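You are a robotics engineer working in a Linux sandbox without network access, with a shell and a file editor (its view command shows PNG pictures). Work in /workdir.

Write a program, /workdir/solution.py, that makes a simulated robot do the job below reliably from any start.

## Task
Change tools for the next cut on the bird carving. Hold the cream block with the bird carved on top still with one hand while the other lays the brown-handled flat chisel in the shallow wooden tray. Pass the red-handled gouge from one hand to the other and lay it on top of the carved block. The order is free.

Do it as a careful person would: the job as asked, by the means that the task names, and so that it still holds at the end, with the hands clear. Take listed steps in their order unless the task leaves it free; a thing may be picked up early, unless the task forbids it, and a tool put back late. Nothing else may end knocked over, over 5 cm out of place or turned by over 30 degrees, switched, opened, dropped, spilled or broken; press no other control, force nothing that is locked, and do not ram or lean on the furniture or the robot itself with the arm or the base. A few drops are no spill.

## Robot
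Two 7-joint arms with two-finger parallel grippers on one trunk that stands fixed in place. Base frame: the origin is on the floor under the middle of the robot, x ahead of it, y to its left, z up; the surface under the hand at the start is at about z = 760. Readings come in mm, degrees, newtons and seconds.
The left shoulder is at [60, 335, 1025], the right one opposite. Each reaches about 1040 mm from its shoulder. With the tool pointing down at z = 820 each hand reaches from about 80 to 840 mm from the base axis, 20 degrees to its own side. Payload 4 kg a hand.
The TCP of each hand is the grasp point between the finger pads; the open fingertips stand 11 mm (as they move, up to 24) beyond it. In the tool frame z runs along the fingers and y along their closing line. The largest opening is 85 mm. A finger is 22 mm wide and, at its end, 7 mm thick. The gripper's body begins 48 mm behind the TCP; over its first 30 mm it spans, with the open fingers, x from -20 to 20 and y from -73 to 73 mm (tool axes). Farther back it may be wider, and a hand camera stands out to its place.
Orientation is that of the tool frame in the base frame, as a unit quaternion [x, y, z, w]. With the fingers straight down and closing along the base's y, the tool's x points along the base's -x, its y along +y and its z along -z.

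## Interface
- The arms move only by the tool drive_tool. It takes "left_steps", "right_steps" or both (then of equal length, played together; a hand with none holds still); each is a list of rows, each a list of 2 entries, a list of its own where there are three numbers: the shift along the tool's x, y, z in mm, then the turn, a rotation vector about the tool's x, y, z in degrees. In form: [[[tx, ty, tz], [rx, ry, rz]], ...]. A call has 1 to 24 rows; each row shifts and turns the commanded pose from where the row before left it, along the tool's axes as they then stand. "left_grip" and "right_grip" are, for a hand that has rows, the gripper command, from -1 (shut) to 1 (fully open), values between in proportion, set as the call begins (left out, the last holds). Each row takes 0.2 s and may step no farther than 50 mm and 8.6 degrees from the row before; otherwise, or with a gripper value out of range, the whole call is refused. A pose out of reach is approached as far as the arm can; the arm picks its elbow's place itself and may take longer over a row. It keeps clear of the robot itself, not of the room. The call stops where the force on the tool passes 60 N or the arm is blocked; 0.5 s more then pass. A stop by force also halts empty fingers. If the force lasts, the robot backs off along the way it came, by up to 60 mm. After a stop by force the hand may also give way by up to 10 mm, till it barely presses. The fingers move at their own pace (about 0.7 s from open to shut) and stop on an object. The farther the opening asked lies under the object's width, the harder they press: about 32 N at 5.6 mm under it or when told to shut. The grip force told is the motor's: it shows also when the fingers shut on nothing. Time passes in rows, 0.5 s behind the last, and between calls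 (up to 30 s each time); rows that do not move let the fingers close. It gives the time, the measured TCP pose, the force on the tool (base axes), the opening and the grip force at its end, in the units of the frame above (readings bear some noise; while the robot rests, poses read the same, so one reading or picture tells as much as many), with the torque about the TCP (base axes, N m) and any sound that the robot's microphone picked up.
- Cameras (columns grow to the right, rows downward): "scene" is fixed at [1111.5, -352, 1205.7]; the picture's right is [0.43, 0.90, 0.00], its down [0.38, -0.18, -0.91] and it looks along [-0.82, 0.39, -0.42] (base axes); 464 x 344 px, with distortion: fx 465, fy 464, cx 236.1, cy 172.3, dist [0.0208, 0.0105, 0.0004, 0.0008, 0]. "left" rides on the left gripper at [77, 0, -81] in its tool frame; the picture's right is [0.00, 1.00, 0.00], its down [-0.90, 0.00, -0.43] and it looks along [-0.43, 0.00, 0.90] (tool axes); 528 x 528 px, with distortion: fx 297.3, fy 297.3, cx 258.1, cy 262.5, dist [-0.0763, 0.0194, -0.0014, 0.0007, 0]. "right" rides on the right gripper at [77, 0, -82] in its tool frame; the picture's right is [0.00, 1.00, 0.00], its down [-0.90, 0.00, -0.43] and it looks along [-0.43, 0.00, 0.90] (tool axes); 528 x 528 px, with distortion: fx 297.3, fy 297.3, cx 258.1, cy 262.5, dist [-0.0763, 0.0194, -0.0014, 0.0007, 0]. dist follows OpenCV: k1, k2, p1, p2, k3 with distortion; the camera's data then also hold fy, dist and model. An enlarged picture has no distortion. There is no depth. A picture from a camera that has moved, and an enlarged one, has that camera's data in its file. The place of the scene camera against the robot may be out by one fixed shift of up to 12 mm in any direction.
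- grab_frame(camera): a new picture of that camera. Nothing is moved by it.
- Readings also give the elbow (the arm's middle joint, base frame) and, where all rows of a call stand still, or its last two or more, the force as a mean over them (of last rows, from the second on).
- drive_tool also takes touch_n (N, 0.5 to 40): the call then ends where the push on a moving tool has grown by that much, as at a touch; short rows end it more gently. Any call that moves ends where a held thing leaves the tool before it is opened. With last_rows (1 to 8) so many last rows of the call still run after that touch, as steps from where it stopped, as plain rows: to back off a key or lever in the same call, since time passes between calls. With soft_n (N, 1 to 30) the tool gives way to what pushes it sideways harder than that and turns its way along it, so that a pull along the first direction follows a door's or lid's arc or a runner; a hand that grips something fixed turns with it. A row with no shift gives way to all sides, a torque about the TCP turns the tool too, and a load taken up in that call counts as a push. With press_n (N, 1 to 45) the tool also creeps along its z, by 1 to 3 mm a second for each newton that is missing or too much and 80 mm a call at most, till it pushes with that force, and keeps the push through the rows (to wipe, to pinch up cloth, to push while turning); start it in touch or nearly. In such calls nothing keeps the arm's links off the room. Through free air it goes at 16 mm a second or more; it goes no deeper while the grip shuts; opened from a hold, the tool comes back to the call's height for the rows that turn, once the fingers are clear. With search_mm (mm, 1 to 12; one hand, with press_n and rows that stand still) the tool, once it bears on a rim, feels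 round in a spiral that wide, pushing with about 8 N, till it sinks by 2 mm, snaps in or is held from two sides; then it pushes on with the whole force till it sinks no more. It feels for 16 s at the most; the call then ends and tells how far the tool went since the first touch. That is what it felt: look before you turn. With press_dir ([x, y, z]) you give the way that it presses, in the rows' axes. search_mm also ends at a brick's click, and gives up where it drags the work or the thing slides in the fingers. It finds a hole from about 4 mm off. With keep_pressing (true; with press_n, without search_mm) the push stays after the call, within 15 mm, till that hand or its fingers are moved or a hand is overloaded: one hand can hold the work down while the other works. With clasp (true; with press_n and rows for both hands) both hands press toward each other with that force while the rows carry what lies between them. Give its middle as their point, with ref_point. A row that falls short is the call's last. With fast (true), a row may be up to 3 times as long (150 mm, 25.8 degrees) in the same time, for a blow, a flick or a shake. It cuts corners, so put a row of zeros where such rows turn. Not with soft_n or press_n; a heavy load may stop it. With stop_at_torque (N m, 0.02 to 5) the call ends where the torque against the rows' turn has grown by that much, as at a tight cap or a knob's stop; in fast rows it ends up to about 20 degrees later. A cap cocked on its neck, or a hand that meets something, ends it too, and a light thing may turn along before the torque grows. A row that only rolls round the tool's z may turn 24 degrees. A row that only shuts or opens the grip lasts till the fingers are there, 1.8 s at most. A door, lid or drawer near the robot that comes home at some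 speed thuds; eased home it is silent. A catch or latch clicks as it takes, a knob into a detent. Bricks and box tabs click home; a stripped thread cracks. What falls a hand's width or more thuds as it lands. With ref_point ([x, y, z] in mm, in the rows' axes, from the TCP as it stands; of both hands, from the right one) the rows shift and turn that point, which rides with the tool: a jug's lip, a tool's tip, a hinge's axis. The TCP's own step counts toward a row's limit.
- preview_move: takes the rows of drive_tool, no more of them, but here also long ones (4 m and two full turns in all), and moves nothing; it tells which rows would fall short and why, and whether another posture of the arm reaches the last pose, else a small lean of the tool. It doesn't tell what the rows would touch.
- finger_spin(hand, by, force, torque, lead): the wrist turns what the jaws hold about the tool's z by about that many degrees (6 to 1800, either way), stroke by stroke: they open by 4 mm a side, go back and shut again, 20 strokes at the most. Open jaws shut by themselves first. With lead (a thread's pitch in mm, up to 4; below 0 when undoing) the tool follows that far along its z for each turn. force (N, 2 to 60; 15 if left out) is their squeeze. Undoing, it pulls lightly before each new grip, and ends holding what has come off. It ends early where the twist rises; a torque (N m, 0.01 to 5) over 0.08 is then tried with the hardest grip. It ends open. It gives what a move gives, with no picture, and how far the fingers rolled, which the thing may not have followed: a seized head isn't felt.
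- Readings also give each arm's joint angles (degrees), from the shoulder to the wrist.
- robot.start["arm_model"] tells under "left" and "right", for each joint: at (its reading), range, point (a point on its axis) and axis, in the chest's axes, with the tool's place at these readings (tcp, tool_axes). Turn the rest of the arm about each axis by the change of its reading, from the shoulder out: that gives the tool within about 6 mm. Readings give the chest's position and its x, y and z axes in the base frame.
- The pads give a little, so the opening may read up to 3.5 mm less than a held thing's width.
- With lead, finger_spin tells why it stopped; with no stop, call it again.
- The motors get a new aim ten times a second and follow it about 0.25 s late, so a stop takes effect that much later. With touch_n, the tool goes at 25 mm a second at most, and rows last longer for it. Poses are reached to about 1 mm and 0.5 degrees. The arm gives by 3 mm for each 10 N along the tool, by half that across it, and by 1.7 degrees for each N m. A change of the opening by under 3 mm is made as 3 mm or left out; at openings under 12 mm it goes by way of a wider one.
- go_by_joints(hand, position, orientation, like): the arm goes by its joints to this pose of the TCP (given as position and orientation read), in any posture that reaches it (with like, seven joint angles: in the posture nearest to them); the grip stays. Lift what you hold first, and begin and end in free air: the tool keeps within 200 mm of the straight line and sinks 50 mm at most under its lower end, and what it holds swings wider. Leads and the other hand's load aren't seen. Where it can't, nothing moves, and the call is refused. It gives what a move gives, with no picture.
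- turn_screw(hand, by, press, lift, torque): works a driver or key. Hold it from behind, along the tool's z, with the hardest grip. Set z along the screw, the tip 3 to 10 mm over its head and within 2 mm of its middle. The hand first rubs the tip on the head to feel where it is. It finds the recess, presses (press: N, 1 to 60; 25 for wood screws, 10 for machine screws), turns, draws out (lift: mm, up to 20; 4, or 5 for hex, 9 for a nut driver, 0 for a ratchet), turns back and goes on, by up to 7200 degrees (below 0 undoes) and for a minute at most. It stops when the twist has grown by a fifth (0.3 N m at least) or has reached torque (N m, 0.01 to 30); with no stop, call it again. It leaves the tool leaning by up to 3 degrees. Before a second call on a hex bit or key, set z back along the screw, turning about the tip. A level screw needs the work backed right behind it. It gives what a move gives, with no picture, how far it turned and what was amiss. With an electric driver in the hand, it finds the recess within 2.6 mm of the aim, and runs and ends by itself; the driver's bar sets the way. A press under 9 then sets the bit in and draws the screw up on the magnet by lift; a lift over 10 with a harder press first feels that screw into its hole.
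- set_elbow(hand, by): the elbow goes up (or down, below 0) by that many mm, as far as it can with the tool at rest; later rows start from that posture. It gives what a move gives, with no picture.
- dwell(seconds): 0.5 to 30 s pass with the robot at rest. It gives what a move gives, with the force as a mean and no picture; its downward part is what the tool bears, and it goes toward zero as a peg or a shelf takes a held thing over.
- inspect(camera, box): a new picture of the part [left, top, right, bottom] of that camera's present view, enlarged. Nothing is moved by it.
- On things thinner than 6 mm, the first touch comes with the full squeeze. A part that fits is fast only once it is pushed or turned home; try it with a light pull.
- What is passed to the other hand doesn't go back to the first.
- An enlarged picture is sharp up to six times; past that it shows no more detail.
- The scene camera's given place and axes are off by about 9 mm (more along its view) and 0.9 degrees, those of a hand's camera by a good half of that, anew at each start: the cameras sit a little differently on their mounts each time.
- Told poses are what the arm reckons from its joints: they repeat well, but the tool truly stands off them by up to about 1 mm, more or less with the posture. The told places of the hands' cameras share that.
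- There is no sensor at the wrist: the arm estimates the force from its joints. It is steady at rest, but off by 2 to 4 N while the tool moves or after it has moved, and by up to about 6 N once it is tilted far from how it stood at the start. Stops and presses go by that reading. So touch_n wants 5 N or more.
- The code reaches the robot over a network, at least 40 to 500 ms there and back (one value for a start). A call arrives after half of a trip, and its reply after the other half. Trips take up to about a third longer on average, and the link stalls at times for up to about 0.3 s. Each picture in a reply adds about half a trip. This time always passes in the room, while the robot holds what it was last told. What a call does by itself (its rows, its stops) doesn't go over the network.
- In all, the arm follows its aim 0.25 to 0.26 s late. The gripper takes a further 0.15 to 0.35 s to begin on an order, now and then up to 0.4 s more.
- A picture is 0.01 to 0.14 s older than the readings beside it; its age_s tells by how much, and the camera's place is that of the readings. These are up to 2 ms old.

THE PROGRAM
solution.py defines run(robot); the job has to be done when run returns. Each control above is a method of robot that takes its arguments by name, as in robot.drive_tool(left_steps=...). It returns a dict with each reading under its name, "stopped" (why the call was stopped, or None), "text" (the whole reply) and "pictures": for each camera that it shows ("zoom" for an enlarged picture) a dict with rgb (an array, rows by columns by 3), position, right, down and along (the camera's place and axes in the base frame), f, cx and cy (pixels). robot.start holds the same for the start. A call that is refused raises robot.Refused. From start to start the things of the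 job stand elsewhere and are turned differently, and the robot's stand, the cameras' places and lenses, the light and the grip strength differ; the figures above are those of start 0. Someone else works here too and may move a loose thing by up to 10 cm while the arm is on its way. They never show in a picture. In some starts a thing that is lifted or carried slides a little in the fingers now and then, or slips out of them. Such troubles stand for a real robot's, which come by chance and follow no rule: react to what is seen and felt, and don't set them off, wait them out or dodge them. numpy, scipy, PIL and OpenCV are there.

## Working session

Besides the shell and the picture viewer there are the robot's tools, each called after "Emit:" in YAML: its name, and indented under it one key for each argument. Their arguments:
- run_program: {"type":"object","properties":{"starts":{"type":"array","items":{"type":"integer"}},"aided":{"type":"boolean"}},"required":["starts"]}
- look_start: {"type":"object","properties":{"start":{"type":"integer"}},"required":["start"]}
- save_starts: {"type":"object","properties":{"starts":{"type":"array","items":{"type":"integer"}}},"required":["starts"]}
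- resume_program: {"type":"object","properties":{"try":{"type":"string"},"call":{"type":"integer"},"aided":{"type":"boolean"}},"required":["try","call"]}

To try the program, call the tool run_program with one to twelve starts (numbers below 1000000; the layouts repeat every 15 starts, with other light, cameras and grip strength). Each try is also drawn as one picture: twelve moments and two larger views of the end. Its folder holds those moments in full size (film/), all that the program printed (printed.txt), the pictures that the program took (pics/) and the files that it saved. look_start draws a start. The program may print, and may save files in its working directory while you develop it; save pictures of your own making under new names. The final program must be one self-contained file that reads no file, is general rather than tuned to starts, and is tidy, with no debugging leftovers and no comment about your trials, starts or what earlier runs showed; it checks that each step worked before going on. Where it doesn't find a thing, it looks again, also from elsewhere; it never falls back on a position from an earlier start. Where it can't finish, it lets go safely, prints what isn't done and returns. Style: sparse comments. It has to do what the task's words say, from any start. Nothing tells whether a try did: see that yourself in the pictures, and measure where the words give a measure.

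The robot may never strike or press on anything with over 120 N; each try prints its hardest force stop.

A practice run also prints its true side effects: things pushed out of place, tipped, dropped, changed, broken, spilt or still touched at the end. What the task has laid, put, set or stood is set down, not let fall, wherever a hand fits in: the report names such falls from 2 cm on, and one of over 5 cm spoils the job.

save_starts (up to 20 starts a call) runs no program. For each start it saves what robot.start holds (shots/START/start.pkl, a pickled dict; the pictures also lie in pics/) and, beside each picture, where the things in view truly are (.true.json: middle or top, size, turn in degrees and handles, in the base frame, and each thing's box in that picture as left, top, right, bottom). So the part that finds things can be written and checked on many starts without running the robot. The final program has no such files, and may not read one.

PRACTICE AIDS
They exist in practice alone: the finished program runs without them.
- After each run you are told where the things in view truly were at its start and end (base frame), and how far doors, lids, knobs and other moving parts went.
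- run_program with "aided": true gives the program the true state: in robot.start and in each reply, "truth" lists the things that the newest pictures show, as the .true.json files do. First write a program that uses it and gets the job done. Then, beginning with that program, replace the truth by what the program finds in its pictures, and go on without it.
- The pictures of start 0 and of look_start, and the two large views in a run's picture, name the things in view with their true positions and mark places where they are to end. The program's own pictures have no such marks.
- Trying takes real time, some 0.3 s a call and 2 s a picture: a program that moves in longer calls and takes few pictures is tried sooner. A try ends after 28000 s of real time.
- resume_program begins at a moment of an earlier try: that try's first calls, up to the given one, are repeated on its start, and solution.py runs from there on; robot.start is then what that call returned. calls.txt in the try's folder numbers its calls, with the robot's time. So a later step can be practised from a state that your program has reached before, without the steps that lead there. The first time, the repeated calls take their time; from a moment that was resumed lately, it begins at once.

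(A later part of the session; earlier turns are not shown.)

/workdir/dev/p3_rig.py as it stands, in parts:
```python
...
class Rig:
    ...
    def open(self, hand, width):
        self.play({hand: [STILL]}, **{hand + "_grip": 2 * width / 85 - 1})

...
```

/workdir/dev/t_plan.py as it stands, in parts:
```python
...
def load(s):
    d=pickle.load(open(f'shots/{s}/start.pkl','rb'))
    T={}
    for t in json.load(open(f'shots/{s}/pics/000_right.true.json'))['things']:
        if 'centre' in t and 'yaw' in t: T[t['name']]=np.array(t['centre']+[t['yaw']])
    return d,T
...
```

```bash
cd /workdir; cat dev/p4_job.py; cat dev/tile.py; cat dev/meas.py
```

```text
# ---------------------------------------------------------------- the job

class Job:
    def __init__(self, robot):
        self.rig = Rig(robot)
        self.scene = Scene(self.rig)
        self.taker = None

    def still_there(self, name, hand, reach=25.0):
        """Looks at a thing again and tells how far it is from where it was taken to be."""
        before = self.scene.place[name]
        after = self.scene.check(name, hand)
        change = seen_from(before, after)
        off = np.hypot(*change[:2]) + abs(change[3])
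        if off > reach:
            raise Trouble(f"the {name} has been moved")
        return off

    def hold_block(self, hand, route):
        rig = self.rig
        rig.open(hand, 40)
        rig.swing(hand, route.joints[0])
        self.still_there("block", hand)
        pose = hold_pose(self.scene.place["block"], *route.poses[-1, 3:])
        rig.move(hand, at_height(pose, pose[2] + 25))
        self.still_there("block", hand, 12)
        free = rig.bearing(hand)
        touched = rig.feel(hand, at_height(pose, pose[2] - 14))
        log('hold touch', touched, rig.pose(hand), pose, free)
        if not touched or abs(rig.pose(hand)[2] - pose[2]) > 9:
            raise Trouble("the block's top is not where it was seen")
        rig.press_down(hand, HOLD_FORCE)
        log('pressing', rig.now[hand + '_wrist_force'], rig.pose(hand))
        if rig.bearing(hand) - free < HOLD_FORCE / 3:
            raise Trouble("the hand does not bear on the block")
        return free

    def pick_up(self, name, hand, route):
        rig = self.rig
        rig.open(hand, OPENING)
        rig.swing(hand, route.joints[0])
        self.still_there(name, hand)
        grasp = pose_for(self.scene.place[name], route.grip)
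        rig.move(hand, at_height(grasp, grasp[2] + 45))
        self.still_there(name, hand, 12)
        grasp = pose_for(self.scene.place[name], route.grip)
        rig.move(hand, at_height(grasp, grasp[2] + 28))
        if rig.feel(hand, grasp, step=5):
            if rig.pose(hand)[2] - grasp[2] > 7:
                raise Trouble(f"the fingers landed on something beside the {name}")
            rig.move(hand, at_height(rig.pose(hand), rig.pose(hand)[2] + 3.5))
        rig.open(hand, 0)
        log('closed', rig.width(hand), rig.now[hand + '_finger_force'], rig.pose(hand), grasp, rig.now[hand + '_wrist_force'])
        if not rig.holds_tool(hand):
            raise Trouble(f"the fingers missed the {name}")
        self.scene.in_hand(name, hand, route.grip, 'closed')

    def carry(self, name, hand, poses):
        self.rig.move(hand, poses, step=25)
        if not self.rig.holds_tool(hand):
            raise Trouble(f"the {name} slipped out")

    def lower(self, name, hand, pose):
        rig = self.rig
        self.carry(name, hand, at_height(pose, pose[2] + 18))
        touched = rig.feel(hand, at_height(pose, pose[2] - 10), step=2.5, force=5)
        log('lowered', touched, rig.pose(hand), pose, rig.now[hand + '_wrist_force'], rig.now['stopped'])
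        if not touched or not rig.holds_tool(hand):
            raise Trouble(f"the {name} found no support")

    def let_go(self, hand):
        self.rig.open(hand, 38)
        self.rig.ease_off(hand)
        self.rig.rise(hand)

    def lay_chisel(self):
        rig, place = self.rig, self.scene.place
        goals = tray_goals(place["tray"], [place["wide gouge"]])
        plans = []
        for holder in HANDS:
            carries = carry_routes(rig.arms[OTHER[holder]], place["block"], goals, CARRY, pick=place["chisel"], grips=single_grips())
            pair = best_pair(hold_routes(rig.arms[holder], place["block"]), carries)
            if pair:
                plans.append((*pair, holder))
        if not plans:
            raise Trouble("no way to reach block, chisel and tray together")
        _, hold, route, holder = max(plans, key=lambda plan: plan[0])
        hand = OTHER[holder]
        free = self.hold_block(holder, hold)
        self.pick_up("chisel", hand, route)
        self.carry("chisel", hand, route.poses[2])
        self.scene.in_hand("chisel", hand, route.grip, 'lifted')
        self.carry("chisel", hand, route.poses[3:5])
        grip = self.scene.in_hand("chisel", hand, route.grip, 'over')
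        self.still_there("tray", hand)
        log('joints', np.degrees(rig.joints(hand)), np.degrees(route.joints[15]))
        goals = [pose_for(goal, grip) for goal in tray_goals(place["tray"], [place["wide gouge"]])]
        self.lower("chisel", hand, min(goals, key=lambda pose: abs(wrap(pose[3] - rig.pose(hand)[3]))))
        log('holder', rig.now[holder + '_wrist_force'], rig.pose(holder))
        self.let_go(hand)
        log('holder', rig.now[holder + '_wrist_force'], rig.pose(holder))
        self.scene.check("chisel", hand)
        rig.ease_off(holder)
        log('eased', rig.pose(holder))
        rig.park(hand)
        rig.park(holder)

    def lay_gouge(self):
        rig, place = self.rig, self.scene.place
        plan = plan_pass(rig.arms, place["gouge"], place["block"], meeting_places(place["block"], [(place["tray"], 120)]))
        if not plan:
            raise Trouble("no way to pass the gouge")
        giver, give, take, meeting = plan
        taker = OTHER[giver]
        self.pick_up("gouge", giver, give)
        self.carry("gouge", giver, give.poses[2])
        self.scene.in_hand("gouge", giver, give.grip, 'lifted')
        self.carry("gouge", giver, give.poses[3:5])
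        rig.open(taker, OPENING)
        rig.swing(taker, take.joints[0])
        grip = self.scene.in_hand("gouge", giver, give.grip, 'meeting')
        self.scene.check("gouge", taker)
        here = rig.pose(giver)
        point = here[:3] + grip[3] * axes_of(here)[:, 2]
        meeting = np.r_[point - grip[0] * direction(here[3] - grip[1]), here[3] - grip[1]]
        grasp = pose_for(meeting, take.grip)
        rig.move(taker, backed_off(grasp, 40))
        self.scene.check("gouge", taker)
        touched = rig.feel(taker, grasp, step=5)
        log('taker at', touched, rig.pose(taker), grasp)
        if touched:
            raise Trouble("the hands touched")
        rig.open(taker, 0)
        log('both', rig.width(taker), rig.width(giver), rig.now[taker + '_wrist_force'], rig.now[giver + '_wrist_force'])
        if not rig.holds_tool(taker):
            raise Trouble("the second hand missed the gouge")
        self.scene.in_hand("gouge", taker, take.grip, 'both')
        rig.open(giver, OPENING)
        self.taker = taker
        rig.move(giver, backed_off(rig.pose(giver), 115))
        rig.park(giver)
        self.scene.in_hand("gouge", taker, take.grip, 'taken')
        self.carry("gouge", taker, take.poses[2:4])
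        grip = self.scene.in_hand("gouge", taker, take.grip, 'over')
        self.still_there("block", taker)
        self.lower("gouge", taker, pose_for(block_goal(place["block"], rig.pose(taker)[3] - grip[1]), grip))
        self.let_go(taker)
        self.scene.check("gouge", taker)
        rig.park(taker)

    def recover(self):
        for hand in HANDS:
            if self.rig.holds_tool(hand):
                if self.rig.feel(hand, at_height(self.rig.pose(hand), TABLE + 10)):
                    self.let_go(hand)
            self.rig.open(hand, OPENING)
            self.rig.ease_off(hand)
        for hand in sorted(HANDS, key=lambda h: SIDE[h] * self.rig.pose(h)[1]):
            self.rig.park(hand)


def run(robot):
    job = Job(robot)
    try:
        job.scene.survey()
        for step in (job.lay_chisel, job.lay_gouge):
            for attempt in range(3):
                try:
                    step()
                    break
                except Trouble as trouble:
                    log('TROUBLE', trouble)
                    job.recover()
                    job.scene.again()
    finally:
        job.scene.dump()
import cv2,numpy as np,sys
out=sys.argv[1];cols=int(sys.argv[2]);sz=int(sys.argv[3]);ims=[]
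for n in sys.argv[4:]:
    im=cv2.imread(n); k=sz/max(im.shape[:2]); im=cv2.resize(im,None,fx=k,fy=k,interpolation=cv2.INTER_AREA if k<1 else cv2.INTER_CUBIC)
    o=np.zeros((sz,sz,3),np.uint8); o[:im.shape[0],:im.shape[1]]=im[:sz,:sz]
    cv2.putText(o,'/'.join(x for x in n.split('/')[-3:] if x not in('pics','runs','my'))[:-4],(3,14),0,.45,(0,255,255),1); ims.append(o)
while len(ims)%cols: ims.append(ims[0]*0)
cv2.imwrite(out,np.vstack([np.hstack(ims[i:i+cols]) for i in range(0,len(ims),cols)]))
import cv2,json,numpy as np
def project(c,P):
    d=P-np.array(c['position']); z=d@np.array(c['along']); x=d@np.array(c['right'])/z; y=d@np.array(c['down'])/z
    k=c.get('dist',[0]*5); r2=x*x+y*y; g=1+k[0]*r2+k[1]*r2*r2
    xd=x*g+2*k[2]*x*y+k[3]*(r2+2*x*x); yd=y*g+k[2]*(r2+2*y*y)+2*k[3]*x*y
    return np.stack([c['cx']+c['f']*xd,c['cy']+c.get('fy',c['f'])*yd],-1).astype(np.float32)
outs=[]
for n in ('052_right','055_right'):
    c=json.load(open(f'runs/003_start0/pics/{n}.json')); im=cv2.imread(f'runs/003_start0/pics/{n}.png')
    X,Z=np.meshgrid(np.arange(-120,120,.5),np.arange(-330,40,.5))
    P=np.stack([500+X,0*X,950-Z],-1); uv=project(c,P)
    o=cv2.remap(im,uv,None,cv2.INTER_CUBIC); o=(255*(o/255.)**.6).astype(np.uint8)
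    for x in range(-120,120,20): cv2.line(o,(2*(x+120),0),(2*(x+120),740),(0,255,0) if x==0 else (0,120,0),1); cv2.putText(o,str(x),(2*(x+120),10),0,.35,(0,0,255))
    for z in range(-320,40,20): cv2.line(o,(0,2*(z+330)),(480,2*(z+330)),(0,120,0),1); cv2.putText(o,str(z),(0,2*(z+330)),0,.35,(0,0,255))
    outs.append(o)
c=json.load(open('runs/002_start0/pics/002_left.json')); im=cv2.imread('runs/002_start0/pics/002_left.png')
a=np.radians(-25);u=np.array([np.cos(a),np.sin(a),0]);v=np.array([-np.sin(a),np.cos(a),0])
V,U=np.meshgrid(np.arange(-30,30,.25),np.arange(-92.5,92.5,.25))
o=cv2.remap(im,project(c,np.array([659,71,770.5])+U[...,None]*u+V[...,None]*v),None,cv2.INTER_CUBIC)
for z in range(-90,90,10): cv2.line(o,(0,int(4*(z+92.5))),(40,int(4*(z+92.5))),(0,255,0),1); cv2.putText(o,str(z),(0,int(4*(z+92.5))),0,.35,(0,255,255))
cv2.line(o,(120,0),(120,30),(0,255,0));outs.append(o)
c=json.load(open('runs/003_start0/pics/034_left.json')); im=cv2.imread('runs/003_start0/pics/034_left.png')
c=json.load(open('runs/002_start0/pics/000_left.json')); im=cv2.imread('runs/002_start0/pics/000_left.png')
a=np.radians(-88);u=np.array([np.cos(a),np.sin(a),0]);v=np.array([-np.sin(a),np.cos(a),0])
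o=cv2.remap(im,project(c,np.array([450,86,770.5])+U[...,None]*u+V[...,None]*v),None,cv2.INTER_CUBIC)
for z in range(-90,90,10): cv2.line(o,(0,int(4*(z+92.5))),(40,int(4*(z+92.5))),(0,255,0),1); cv2.putText(o,str(z),(0,int(4*(z+92.5))),0,.35,(0,255,255))
cv2.line(o,(120,0),(120,30),(0,255,0));outs.append(o)
cv2.imwrite('my/a.png',np.hstack(outs))
```

```bash
cd /workdir; for s in 4 9; do echo == $s; cut -c1-220 runs/005_start$s/printed.txt; done
```

```text
== 4
[   3    2] survey None
[   8    5] survey None
[  17   10] survey None
[  23   14] survey None
[  47   28] hold touch True [ 711.1 -154.4  844.6   80.1  -25.1] [ 711.4 -154.2  846.6   80.   -25. ] 0.5
[  53   30] pressing [-3.1, -0.7, 14.0] [ 711.5 -154.5  844.3   80.1  -25.3]
[  83   40] closed 21.3 43.3 [548.1  26.2 786.3 -25.   -0.1] [548.1  26.1 786.  -25.    0. ] [0.3, -0.4, 0.2]
[  84   40] in hand chisel closed grip [-12.   0.   0.  15.] true offset -11.6 depth 15.3 side -0.8 tilt 0 w 21.3 43.3
[  90   42]    moved chisel [559.  22. 771. -25.] [559.  21. 814. -25.] 0 hand chisel lifted
[  90   42] in hand chisel lifted grip [-12.   0.   0.  15.] true offset -12.3 depth 16.3 side -0.3 tilt 0 w 21.3 43.6
[  95   44] TROUBLE the left hand did not get there: stopped in row 5 (left hand): the held thing left the tool; the commanded pose is now the measured one
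[ 124   59]    moved chisel [559.  21. 814. -25.] [481. -14. 771. -10.] 135 again
[ 141   69] hold touch True [ 711.3 -154.9  844.4   80.1  -25. ] [ 710.4 -155.2  846.6   80.   -25. ] -0.4
[ 147   72] pressing [-4.0, -1.6, 14.3] [ 711.7 -155.1  844.1   80.1  -25.2]
[ 175   81] TROUBLE the fingers landed on something beside the chisel
[ 222  107] hold touch True [ 710.7 -155.3  844.3   80.   -24.9] [ 710.4 -155.2  846.6   80.   -25. ] -2.7
[ 229  109] pressing [-2.8, -0.7, 13.5] [ 711.2 -155.4  844.    80.   -25.2]
[ 256  118] TROUBLE the fingers landed on something beside the chisel
[ 307  147] closed 21.3 44.2 [344.3 318.  788.3  54.2  17.8] [344.6 317.9 787.9  54.   18. ] [-2.1, 0.7, 0.9]
[ 309  147] in hand gouge closed grip [-55.  180.   18.   17.8] true offset -54.8 depth 18.2 side 0.2 tilt 0 w 21.3 44.2
[ 313  148]    moved gouge [ 309.  269.  771. -126.] [ 309.  270.  815. -126.] 0 hand gouge lifted
[ 313  148] in hand gouge lifted grip [-55.  180.   18.   17.8] true offset -54.7 depth 19.0 side -1.0 tilt 0 w 21.3 44.1
[ 316  150] TROUBLE the left hand did not get there: stopped in row 5 (left hand): the held thing left the tool; the commanded pose is now the measured one
[ 333  160]    moved gouge [ 309.  270.  815. -126.] [ 396.  223.  771. -137.] 135 again
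[ 358  175] closed 21.3 44.4 [440.  264.4 788.6  43.   18. ] [440.2 264.3 787.9  43.   18. ] [-1.2, 0.8, -0.3]
[ 359  175] in hand gouge closed grip [-55.  180.   18.   17.8] true offset -54.7 depth 18.5 side -0.7 tilt 135 w 21.3 44.4
[ 363  176]    moved gouge [ 396.  223.  771. -136.] [ 397.  223.  814. -136.] 135 hand gouge lifted
[ 363  176] in hand gouge lifted grip [-55.  180.   18.   17.8] true offset -53.9 depth 19.5 side -0.4 tilt 135 w 21.3 43.5
[ 382  183]    moved gouge [ 397.  223.  814. -136.] [ 451.  200.  813. -149.] 135 hand gouge meeting
[ 382  183] in hand gouge meeting grip [-55.  180.   18.   17.8] true offset -54.0 depth 18.7 side -0.5 tilt 135 w 21.3 43.8
[ 396  188] taker at False [ 436.4  193.   829.  -149.5   23.9] [ 436.6  191.8  830.  -149.7   24. ]
[ 403  191] both 21.3 21.3 [-1.4, -4.3, 1.0] [-2.2, 3.1, -2.7]
[ 405  191] in hand gouge both grip [ 9.   0.  24.  18.6] true offset 8.8 depth 17.1 side 0.3 tilt 135 w 21.3 44.6
[ 419  196] in hand gouge taken grip [ 9.   0.  24.  18.6] true offset 8.9 depth 18.3 side 0.4 tilt 135 w 21.3 43.5
[ 432  201]    moved gouge [ 449.  202.  812. -149.] [ 700. -146.  868. -177.] 135 hand gouge over
[ 432  201] in hand gouge over grip [ 9.   0.  24.  18.6] true offset 8.7 depth 18.0 side 0.5 tilt 135 w 21.3 43.5
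[ 444  206] lowered True [ 683.9 -147.7  848.4 -177.1   24.1] [ 684.  -147.4  848.9 -177.2   24. ] [-1.2, -1.1, 0.9] stopped in row 11 (right hand): the force on the tool changed by as much as was asked; the commanded po
[ 452  210]    moved gouge [ 700. -146.  869. -177.] [ 699. -147.  832. -177.] 134 check gouge
== 9
[   2    2] survey None
[   7    5] survey None
[  15   10] survey None
[  21   14] survey None
[  41   26] hold touch True [758.2 -61.4 843.7  39.7 -38.1] [757.6 -61.7 846.1  40.  -38. ] -1.1
[  47   28] pressing [-4.3, -2.7, 14.0] [758.3 -61.6 843.2  39.7 -38.8]
[  92   45] closed 21.1 21.7 [590.7  80.3 788.2 155.1  23.7] [591.3  79.3 788.  155.   24. ] [-1.1, -2.2, 3.5]
[  93   45] in hand chisel closed grip [-12.  180.   24.   18.6] true offset -12.5 depth 18.8 side 0.1 tilt 0 w 21.1 21.7
[ 100   47]    moved chisel [609.  72. 771. -25.] [610.  70. 814. -25.] 1 hand chisel lifted
[ 100   47] in hand chisel lifted grip [-12.  180.   24.   18.6] true offset -13.2 depth 18.9 side 0.1 tilt 1 w 21.1 22.2
[ 115   52]    moved chisel [610.  70. 814. -25.] [ 389. -308.  811.  -77.] 4 hand chisel over
[ 115   52] in hand chisel over grip [-12.  180.   24.   18.6] true offset -11.2 depth 21.2 side 0.0 tilt 4 w 21.1 21.3
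[ 117   52] joints [ 29.6  85.9 -97.6  74.1  99.3  77.2 152.7] [  30.1   88.1 -101.5   73.6  102.1   80.1  153.4]
[ 129   57] lowered True [ 385.2 -289.7  795.1  102.9   24.4] [ 385.5 -289.6  794.9  463.    24. ] [-1.7, -1.0, 0.8] stopped in row 11 (left hand): the force on the tool changed by as much as was asked; the commanded pos
[ 129   57] holder [-3.3, -1.9, 14.0] [758.8 -61.4 843.3  39.7 -38.8]
[ 139   61] holder [-3.0, -2.0, 13.7] [758.8 -61.4 843.3  39.7 -38.8]
[ 141   61]    moved chisel [ 389. -308.  811.  -77.] [ 390. -308.  776.  -77.] 0 check chisel
[ 143   62] eased [758.1 -61.8 861.5  39.7 -38.1]
[ 186   96] closed 21.1 22.2 [368.9 247.1 788.1  51.7  17.9] [368.9 247.4 787.9  52.   18. ] [-0.3, -1.3, 0.1]
[ 187   96] in hand gouge closed grip [ 9.   0.  18.  17.8] true offset 8.7 depth 18.0 side -0.2 tilt 0 w 21.1 22.2
[ 191   97]    moved gouge [360. 236. 771.  52.] [360. 236. 815.  52.] 0 hand gouge lifted
[ 191   97] in hand gouge lifted grip [ 9.   0.  18.  17.8] true offset 9.0 depth 18.4 side -0.0 tilt 0 w 21.1 22.0
[ 194   99] TROUBLE the left hand did not get there: stopped in row 4 (left hand): the held thing left the tool; the commanded pose is now the measured one
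[ 207  108]    moved gouge [360. 236. 815.  52.] [328. 256. 771.  41.] 45 again
[ 225  121] closed 21.1 22.1 [338.9 265.4 788.3  41.1  17.5] [338.9 265.5 787.9  41.   18. ] [-0.5, -0.3, 1.3]
[ 227  121] in hand gouge closed grip [ 9.   0.  18.  17.8] true offset 8.9 depth 18.1 side -0.2 tilt 45 w 21.1 22.1
[ 230  122]    moved gouge [328. 256. 771.  41.] [329. 256. 814.  41.] 45 hand gouge lifted
[ 230  122] in hand gouge lifted grip [ 9.   0.  18.  17.8] true offset 8.7 depth 18.6 side 0.6 tilt 45 w 21.1 21.8
[ 236  125] TROUBLE the left hand did not get there: stopped in row 10 (left hand): the held thing left the tool; the commanded pose is now the measured one
[ 248  134]    moved gouge [329. 256. 814.  41.] [438. 123. 771.  43.] 135 again
[ 269  147] closed 21.1 21.8 [448.3 132.4 787.8  42.7  17.7] [448.6 132.9 787.9  43.   18. ] [-0.1, -1.0, 0.4]
[ 270  147] in hand gouge closed grip [ 9.   0.  18.  17.8] true offset 8.6 depth 17.6 side -0.1 tilt 135 w 21.1 21.8
[ 276  149]    moved gouge [438. 123. 771.  43.] [438. 124. 815.  43.] 135 hand gouge lifted
[ 276  149] in hand gouge lifted grip [ 9.   0.  18.  17.8] true offset 8.4 depth 17.4 side -0.2 tilt 135 w 21.1 21.5
[ 296  158]    moved gouge [438. 124. 815.  43.] [451. 100. 814.  30.] 135 hand gouge meeting
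[ 296  158] in hand gouge meeting grip [ 9.   0.  18.  17.8] true offset 8.6 depth 18.1 side 0.6 tilt 135 w 21.1 22.1
[ 306  163] taker at False [ 396.2   69.2  830.8 -149.9   23.9] [396.6  69.1 831.  210.2  24. ]
[ 309  164] both 21.1 21.1 [0.5, -0.2, -0.4] [1.2, -1.6, 1.0]
[ 311  164] in hand gouge both grip [-55.  180.   24.   18.6] true offset -55.2 depth 18.8 side -0.6 tilt 135 w 21.1 21.8
[ 324  170] in hand gouge taken grip [-55.  180.   24.   18.6] true offset -55.3 depth 18.4 side -0.6 tilt 135 w 21.1 21.5
[ 330  173] TROUBLE the right hand did not get there: stopped in row 10 (right hand): the held thing left the tool; the commanded pose is now the measured one
[ 344  183]    moved gouge [451. 100. 814.  30.] [573.   9. 771.  17.] 90 again
```

```bash
cd /workdir; for s in 2 8; do echo == $s; grep -E "TROUBLE|moved" runs/005_start$s/printed.txt | cut -c1-200 | head -12; done; ls runs/005_start4 runs/005_start4/pics | head -60; cat shots/3/pics/*scene*.true.json | head -c 3000
```

```text
== 2
[  67   35]    moved chisel [659.  21. 771. -25.] [607.  -1. 771. -31.] 0 check chisel
[  67   35] TROUBLE the chisel has been moved
[  96   52]    moved chisel [607.  -1. 771. -31.] [589.  -8. 771. -32.] 0 again
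[ 157   79]    moved chisel [590.  -8. 771. -32.] [588.  -9. 814. -32.] 0 hand chisel lifted
[ 170   83]    moved chisel [588.  -9. 814. -32.] [ 502. -204.  814. -104.] 0 hand chisel over
[ 195   93]    moved chisel [ 502. -204.  814. -104.] [ 503. -204.  776. -104.] 0 check chisel
[ 232  118]    moved gouge [457. 124. 771. 134.] [457. 124. 815. 134.] 1 hand gouge lifted
[ 249  126]    moved gouge [457. 124. 815. 134.] [449.  49. 815. 180.] 1 hand gouge meeting
[ 293  145]    moved gouge [449.  50. 815. 180.] [ 806.  -90.  864. -163.] 0 hand gouge over
[ 310  153]    moved gouge [ 806.  -90.  864. -163.] [ 806.  -91.  832. -163.] 4 check gouge
== 8
[  84   44]    moved chisel [609.  21. 771. -25.] [566.  -5. 771. -30.] 0 check chisel
[  84   44] TROUBLE the chisel has been moved
[ 175   87]    moved chisel [566.  -6. 771. -30.] [566.  -5. 815. -29.] 0 hand chisel lifted
[ 185   90]    moved chisel [566.  -5. 815. -29.] [ 405. -158.  814.   10.] 0 hand chisel over
[ 208   98]    moved chisel [ 404. -158.  814.   10.] [ 405. -159.  776.   10.] 0 check chisel
[ 245  124]    moved gouge [ 447.   80.  771. -179.] [ 447.   80.  813. -179.] 0 hand gouge lifted
[ 260  130]    moved gouge [ 447.   80.  813. -179.] [ 450.   99.  814. -180.] 0 hand gouge meeting
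[ 301  148]    moved gouge [ 450.   99.  814. -180.] [ 725. -203.  867. -173.] 0 hand gouge over
[ 319  156]    moved gouge [ 725. -203.  867. -173.] [ 725. -202.  832. -173.] 0 check gouge
runs/005_start4:
calls.txt
film
film.png
pics
printed.txt
shots.pkl
solution.py

runs/005_start4/pics:
000_left.json
000_left.png
000_right.json
000_right.png
000_scene.json
000_scene.png
002_left.json
002_left.png
003_right.json
003_right.png
006_left.json
006_left.png
007_right.json
007_right.png
009_left.json
009_left.png
010_right.json
010_right.png
013_left.json
013_left.png
014_right.json
014_right.png
019_right.json
019_right.png
021_right.json
021_right.png
027_left.json
027_left.png
030_left.json
030_left.png
035_left.json
035_left.png
037_left.json
037_left.png
050_left.json
050_left.png
051_right.json
051_right.png
055_right.json
055_right.png
057_right.json
057_right.png
063_left.json
063_left.png
066_left.json
066_left.png
079_left.json
079_left.png
080_right.json
080_right.png
{"time_s": 0.0, "things": [{"name": "carved bird block", "centre": [597.0, 204.0, 791.0], "size": [90.0, 90.0, 62.0], "yaw": -93.0, "tilt": 0, "foot_top_z": [760.0, 822.0], "box": [87, 208, 163, 270]}, {"name": "flat chisel", "centre": [559.0, 71.0, 771.0], "size": [150.0, 21.0, 21.0], "yaw": -25.0, "tilt": 0, "foot_top_z": [760.0, 781.0], "box": [148, 200, 205, 228]}, {"name": "tool tray", "top": [330.0, 8.0, 765.0], "size": [170.0, 134.0], "yaw": 130.0}, {"name": "narrow gouge", "centre": [413.0, 203.0, 771.0], "size": [150.0, 21.0, 21.0], "yaw": -150.0, "tilt": 0, "foot_top_z": [760.0, 781.0], "box": [184, 250, 271, 273]}, {"name": "wide gouge", "centre": [365.0, 37.0, 776.0], "size": [150.0, 21.0, 21.0], "yaw": 132.0, "tilt": 0, "foot_top_z": [765.0, 786.0], "box": [252, 193, 299, 231]}, {"name":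 "tool tray", "centre": [330.0, 8.0, 771.0], "size": [185.0, 150.0, 22.0], "yaw": 130.0, "tilt": 0, "foot_top_z": [760.0, 782.0], "box": [240, 180, 353, 246]}, {"name": "sanding block", "centre": [565.0, 385.0, 775.0], "size": [110.0, 62.0, 30.0], "yaw": -10.0, "tilt": 0, "foot_top_z": [760.0, 790.0], "box": [43, 288, 136, 349]}, {"name": "control key", "centre": [765.0, 362.0, 776.0], "handles": [[765.0, 362.0, 780.0]], "moves": "slides", "axis": [0.0, 0.0, -1.0], "now": -0.0, "shut_open": [0.0, 3.0]}]}
```

```bash
cd /workdir; python3 dev/tile.py my/a.png 4 480 runs/005_start4/pics/{002_left,003_right,006_left,007_right,009_left,010_right,013_left,014_right,000_left,000_right,000_scene,063_left}.png
```

```text
(no output)
```

View /workdir/my/a.png

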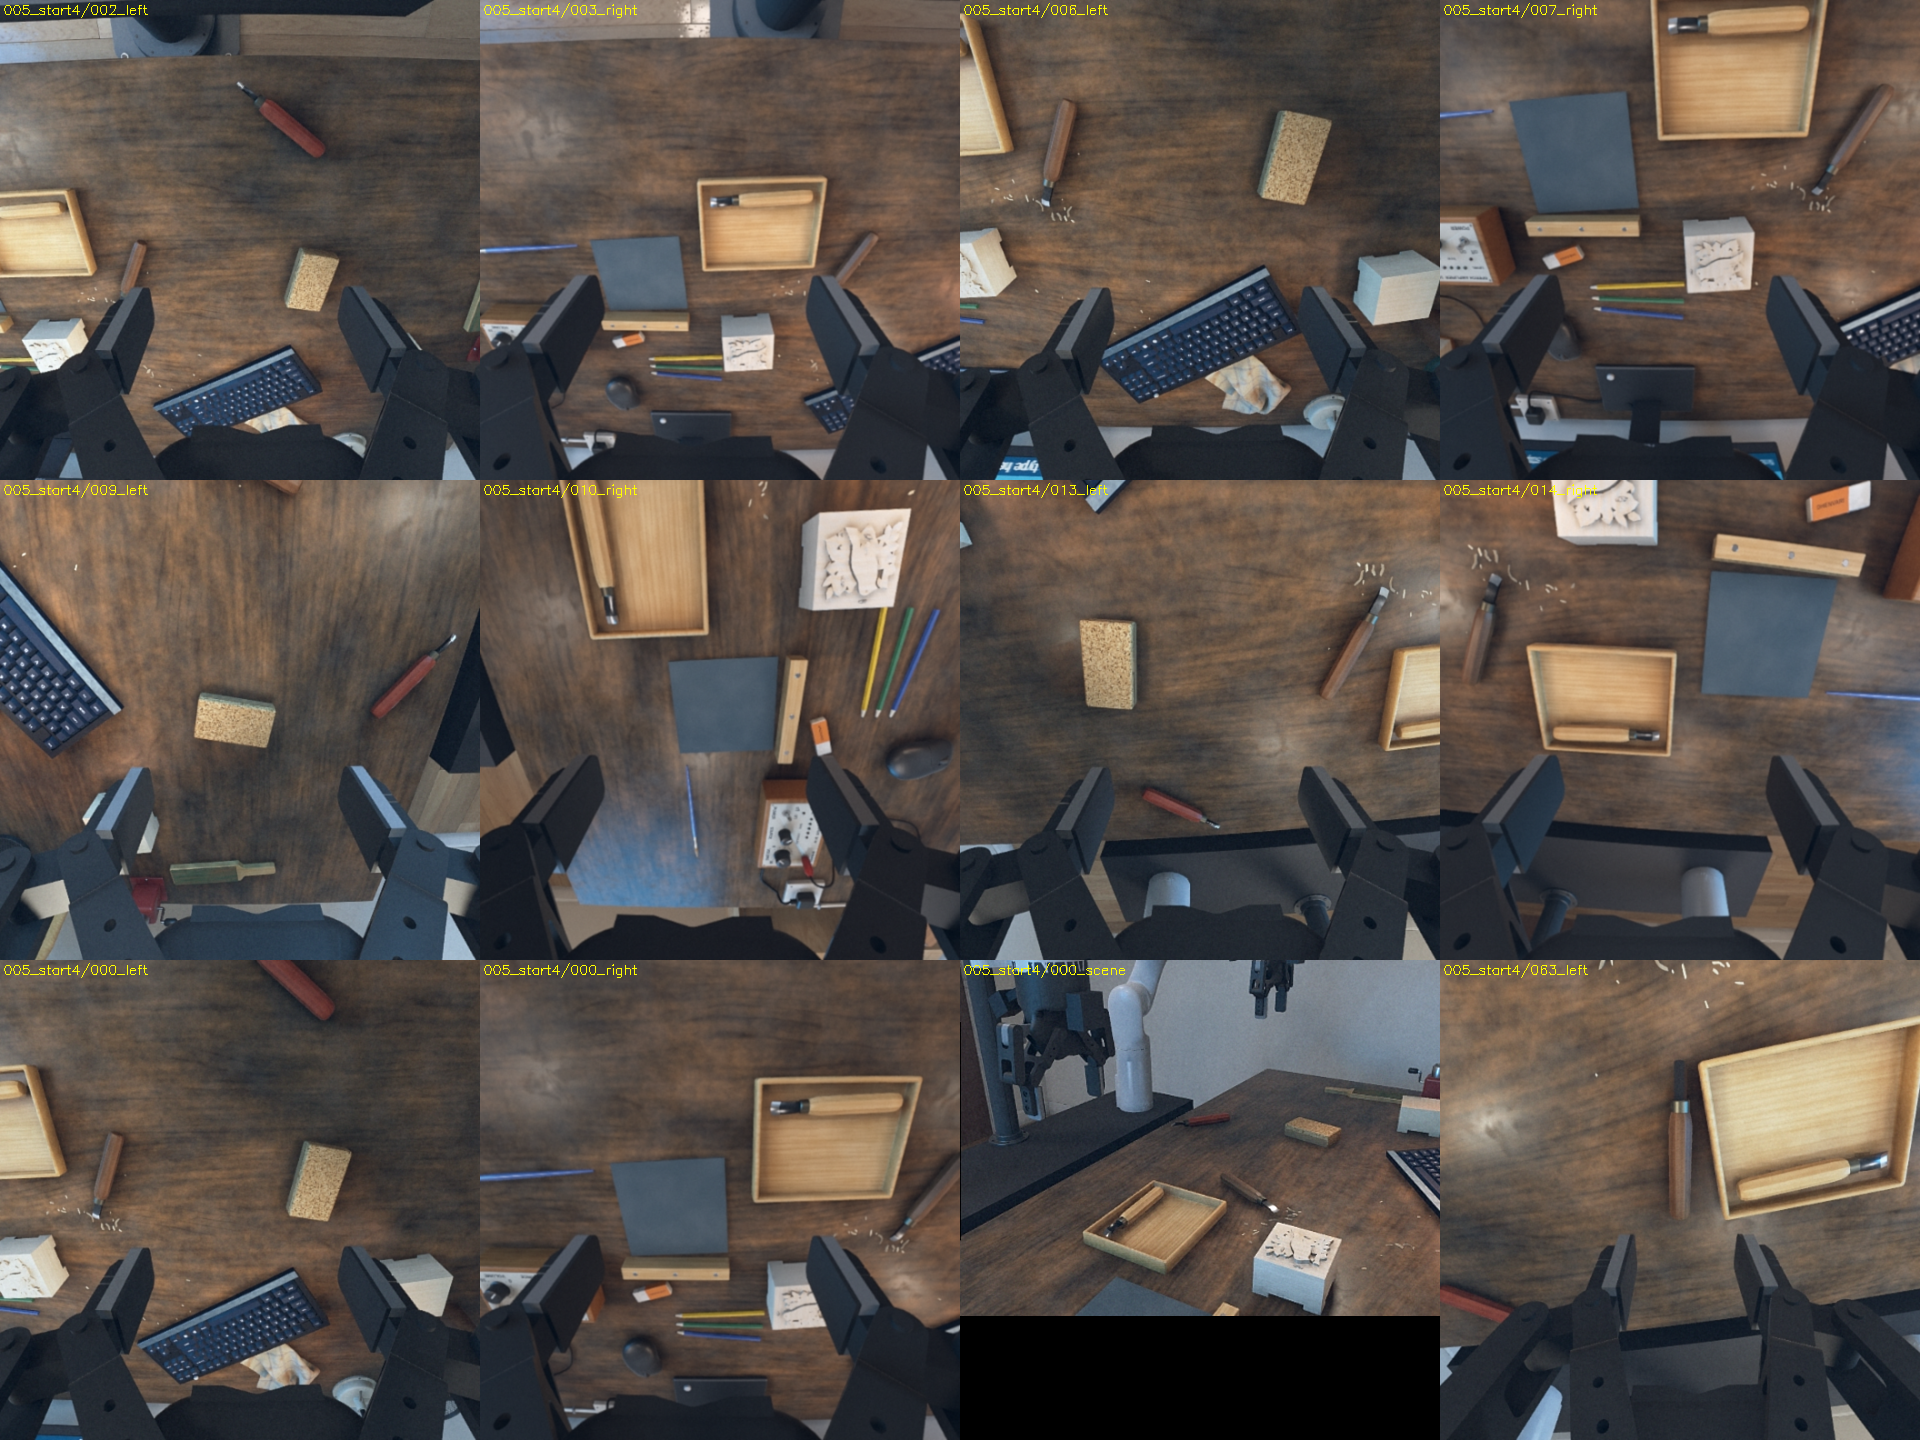

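```bash
cd /workdir; cat > dev/t0.py <<'E'
import pickle,numpy as np,cv2,glob,json
from scipy.spatial.transform import Rotation as R
np.set_printoptions(precision=3,suppress=True,linewidth=200)
for s in (1,2,4,9):
    D=pickle.load(open(f'runs/005_start{s}/shots.pkl','rb'))
    if s==1:
        print({k:v for k,v in D['shots'][0]['pic'].items() if k!='rgb'}); print([ (x['tag'],x['hand'][0]) for x in D['shots']]); print(D['start'].keys())
    for x in D['shots'][:4]:
        p=x['pic'];h=x['hand'];n=x['now'];rot=R.from_quat(n[h+'_orientation']).as_matrix()
        print(s,h,rot.T@(np.array(p['position'])-n[h+'_position']),rot.T@p['along'],rot.T@p['right'],p['f'],p['cx'],p['cy'],p.get('dist'),p.get('age_s'))
for s in range(15):
    S=pickle.load(open(f'shots/{s}/start.pkl','rb'))
    T={}
    for f in glob.glob(f'shots/{s}/pics/*.true.json'):
        for t in json.load(open(f))['things']:
            if 'foot_top_z' in t: T[t['name']]=t
    print(s,S['chest position'],S['left_position'],S['right_position'],T['carved bird block']['foot_top_z'], sorted(T) if s==0 else '')
E
python3 dev/t0.py
```

```text
{'position': array([ 394.5,  266.2, 1116.3]), 'right': array([0.001, 1.   , 0.001]), 'down': array([ 0.902, -0.001,  0.431]), 'along': array([ 0.431,  0.   , -0.902]), 'f': 297.3, 'cx': 258.1, 'cy': 262.5, 'fy': 297.3, 'dist': array([-0.076,  0.019, -0.001,  0.001,  0.   ]), 'model': 'radial', 'age_s': 0.019}
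[('start', 'l'), ('start', 'r'), ('survey', 'l'), ('survey', 'r'), ('survey', 'l'), ('survey', 'r'), ('survey', 'l'), ('survey', 'r'), ('survey', 'l'), ('survey', 'r'), ('check block', 'r'), ('check block', 'r'), ('check chisel', 'l'), ('check chisel', 'l'), ('hand chisel closed', 'l'), ('hand chisel lifted', 'l'), ('hand chisel over', 'l'), ('check tray', 'l'), ('check chisel', 'l'), ('check gouge', 'l'), ('check gouge', 'l'), ('hand gouge closed', 'l'), ('hand gouge lifted', 'l'), ('hand gouge meeting', 'l'), ('check gouge', 'r'), ('check gouge', 'r'), ('hand gouge both', 'r'), ('hand gouge taken', 'r'), ('hand gouge over', 'r'), ('check block', 'r'), ('check gouge', 'r')]
dict_keys(['stopped', 'text', 'time', 'left_position', 'left_orientation', 'left_wrist_force', 'left_torque', 'left_width', 'left_finger_force', 'left_joint angles', 'left_elbow', 'right_position', 'right_orientation', 'right_wrist_force', 'right_torque', 'right_width', 'right_finger_force', 'right_joint angles', 'right_elbow', 'chest position', 'chest axes', 'truth', 'arm_model'])
1 left [ 79.1   0.  -80.7] [-0.431  0.     0.902] [-0.001  1.    -0.001] 297.3 258.1 262.5 [-0.076  0.019 -0.001  0.001  0.   ] 0.019
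1 right [ 77.24    1.045 -81.155] [-0.431  0.001  0.902] [-0.     1.    -0.001] 297.3 258.1 262.5 [-0.076  0.019 -0.001  0.001  0.   ] 0.028
1 left [ 78.616  -0.339 -80.974] [-0.427 -0.001  0.904] [-0.001  1.     0.   ] 297.3 258.1 262.5 [-0.076  0.019 -0.001  0.001  0.   ] 0.034
1 right [ 75.954   0.9   -81.01 ] [-0.426 -0.     0.905] [-0.002  1.    -0.001] 297.3 258.1 262.5 [-0.076  0.019 -0.001  0.001  0.   ] 0.049
2 left [ 78.1    -0.044 -81.6  ] [-0.431 -0.     0.902] [0.001 1.    0.001] 297.3 258.1 262.5 [-0.076  0.019 -0.001  0.001  0.   ] 0.098
2 right [ 76.941   1.246 -80.954] [-0.43   0.001  0.903] [0.002 1.    0.   ] 297.3 258.1 262.5 [-0.076  0.019 -0.001  0.001  0.   ] 0.069
2 left [ 77.339  -0.353 -81.654] [-0.43  -0.     0.903] [-0.  1. -0.] 297.3 258.1 262.5 [-0.076  0.019 -0.001  0.001  0.   ] 0.087
2 right [ 76.719   1.485 -80.865] [-0.427  0.002  0.904] [ 0.002  1.    -0.001] 297.3 258.1 262.5 [-0.076  0.019 -0.001  0.001  0.   ] 0.089
4 left [ 76.439   0.484 -81.454] [-0.431  0.003  0.902] [ 0.002  1.    -0.002] 297.3 258.1 262.5 [-0.076  0.019 -0.001  0.001  0.   ] 0.034
4 right [ 76.499  -0.491 -80.801] [-0.431  0.001  0.902] [ 0.002  1.    -0.   ] 297.3 258.1 262.5 [-0.076  0.019 -0.001  0.001  0.   ] 0.039
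4 left [ 76.439   0.584 -81.555] [-0.431  0.002  0.902] [ 0.002  1.    -0.002] 297.3 258.1 262.5 [-0.076  0.019 -0.001  0.001  0.   ] 0.038
4 right [ 76.399  -0.591 -80.701] [-0.431  0.001  0.902] [ 0.002  1.    -0.   ] 297.3 258.1 262.5 [-0.076  0.019 -0.001  0.001  0.   ] 0.049
9 left [ 76.163   0.737 -81.349] [-0.43   0.002  0.903] [ 0.002  1.    -0.001] 297.3 258.1 262.5 [-0.076  0.019 -0.001  0.001  0.   ] 0.041
9 right [ 75.838  -0.7   -80.952] [-0.43   0.     0.903] [0.001 1.    0.   ] 297.3 258.1 262.5 [-0.076  0.019 -0.001  0.001  0.   ] 0.028
9 left [ 76.263   0.389 -81.648] [-0.431  0.001  0.903] [-0.     1.    -0.001] 297.3 258.1 262.5 [-0.076  0.019 -0.001  0.001  0.   ] 0.04
9 right [ 75.311  -0.914 -81.452] [-0.426  0.003  0.905] [ 0.002  1.    -0.002] 297.3 258.1 262.5 [-0.076  0.019 -0.001  0.001  0.   ] 0.039
0 [-0.0, -0.1, 1024.6] [433.9, 152.5, 1053.9] [471.7, -269.9, 1054.9] [760.0, 822.0] ['art brush', 'carved bird block', 'flat chisel', 'narrow gouge', 'rubber carving mat', 'sanding block', 'tool tray', 'wide gouge', 'wood chip']
1 [-0.0, 0.0, 1024.8] [473.6, 266.2, 1035.6] [491.2, -233.4, 1016.3] [760.0, 822.0] 
2 [-0.0, 0.1, 1024.9] [441.8, 130.0, 1051.6] [477.8, -259.8, 999.2] [760.0, 822.0] 
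3 [0.1, 0.0, 1024.7] [423.4, 341.7, 1067.6] [375.0, -22.8, 1080.9] [760.0, 822.0] 
4 [0.1, -0.1, 1024.9] [497.4, 219.7, 1055.8] [465.4, -280.6, 1017.5] [760.0, 822.0] 
5 [0.1, 0.0, 1024.8] [498.8, 216.5, 1061.2] [525.5, -138.3, 1033.5] [760.0, 822.0] 
6 [-0.1, 0.0, 1024.7] [454.1, 71.8, 1045.0] [485.3, -355.5, 1021.6] [760.0, 822.0] 
7 [-0.3, -0.1, 1024.7] [536.1, 88.6, 1021.1] [522.5, -336.5, 1017.4] [760.0, 822.0] 
8 [-0.0, -0.1, 1024.7] [434.1, 151.6, 1050.1] [499.8, -351.1, 1058.3] [760.0, 822.0] 
9 [-0.0, 0.0, 1024.8] [437.7, 141.4, 1098.5] [504.7, -202.5, 1013.1] [760.0, 822.0] 
10 [0.0, -0.0, 1024.7] [452.2, 84.2, 1107.4] [468.3, -276.7, 1088.3] [760.0, 822.0] 
11 [-0.0, 0.1, 1024.8] [531.7, 113.0, 1003.0] [493.8, -227.3, 1047.3] [760.0, 822.0] 
12 [-0.1, -0.1, 1024.8] [541.5, 43.5, 1095.2] [421.5, -344.0, 1096.1] [760.0, 822.0] 
13 [-0.1, -0.1, 1024.7] [455.7, 62.8, 1108.0] [449.4, -412.4, 1082.3] [760.0, 822.0] 
14 [0.1, 0.1, 1024.8] [436.2, 145.2, 1086.6] [408.1, -211.8, 1081.6] [760.0, 822.0] 
```

```bash
cd /workdir; python3 dev/tile.py my/a.png 4 480 runs/005_start1/pics/0{19,21,27,30}_*.png $(ls runs/005_start1/pics/*.png | tail -n +16 | head -12); ls runs/005_start1/pics/*.png | wc -l
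```

```text
32[ WARN:0@0.022] global loadsave.cpp:275 findDecoder imread_('runs/005_start1/pics/021_*.png'): can't open/read file: check file path/integrity
Traceback (most recent call last):
  File "/workdir/dev/tile.py", line 4, in <module>
    im=cv2.imread(n); k=sz/max(im.shape[:2]); im=cv2.resize(im,None,fx=k,fy=k,interpolation=cv2.INTER_AREA if k<1 else cv2.INTER_CUBIC)
                               ^^^^^^^^
AttributeError: 'NoneType' object has no attribute 'shape'
```

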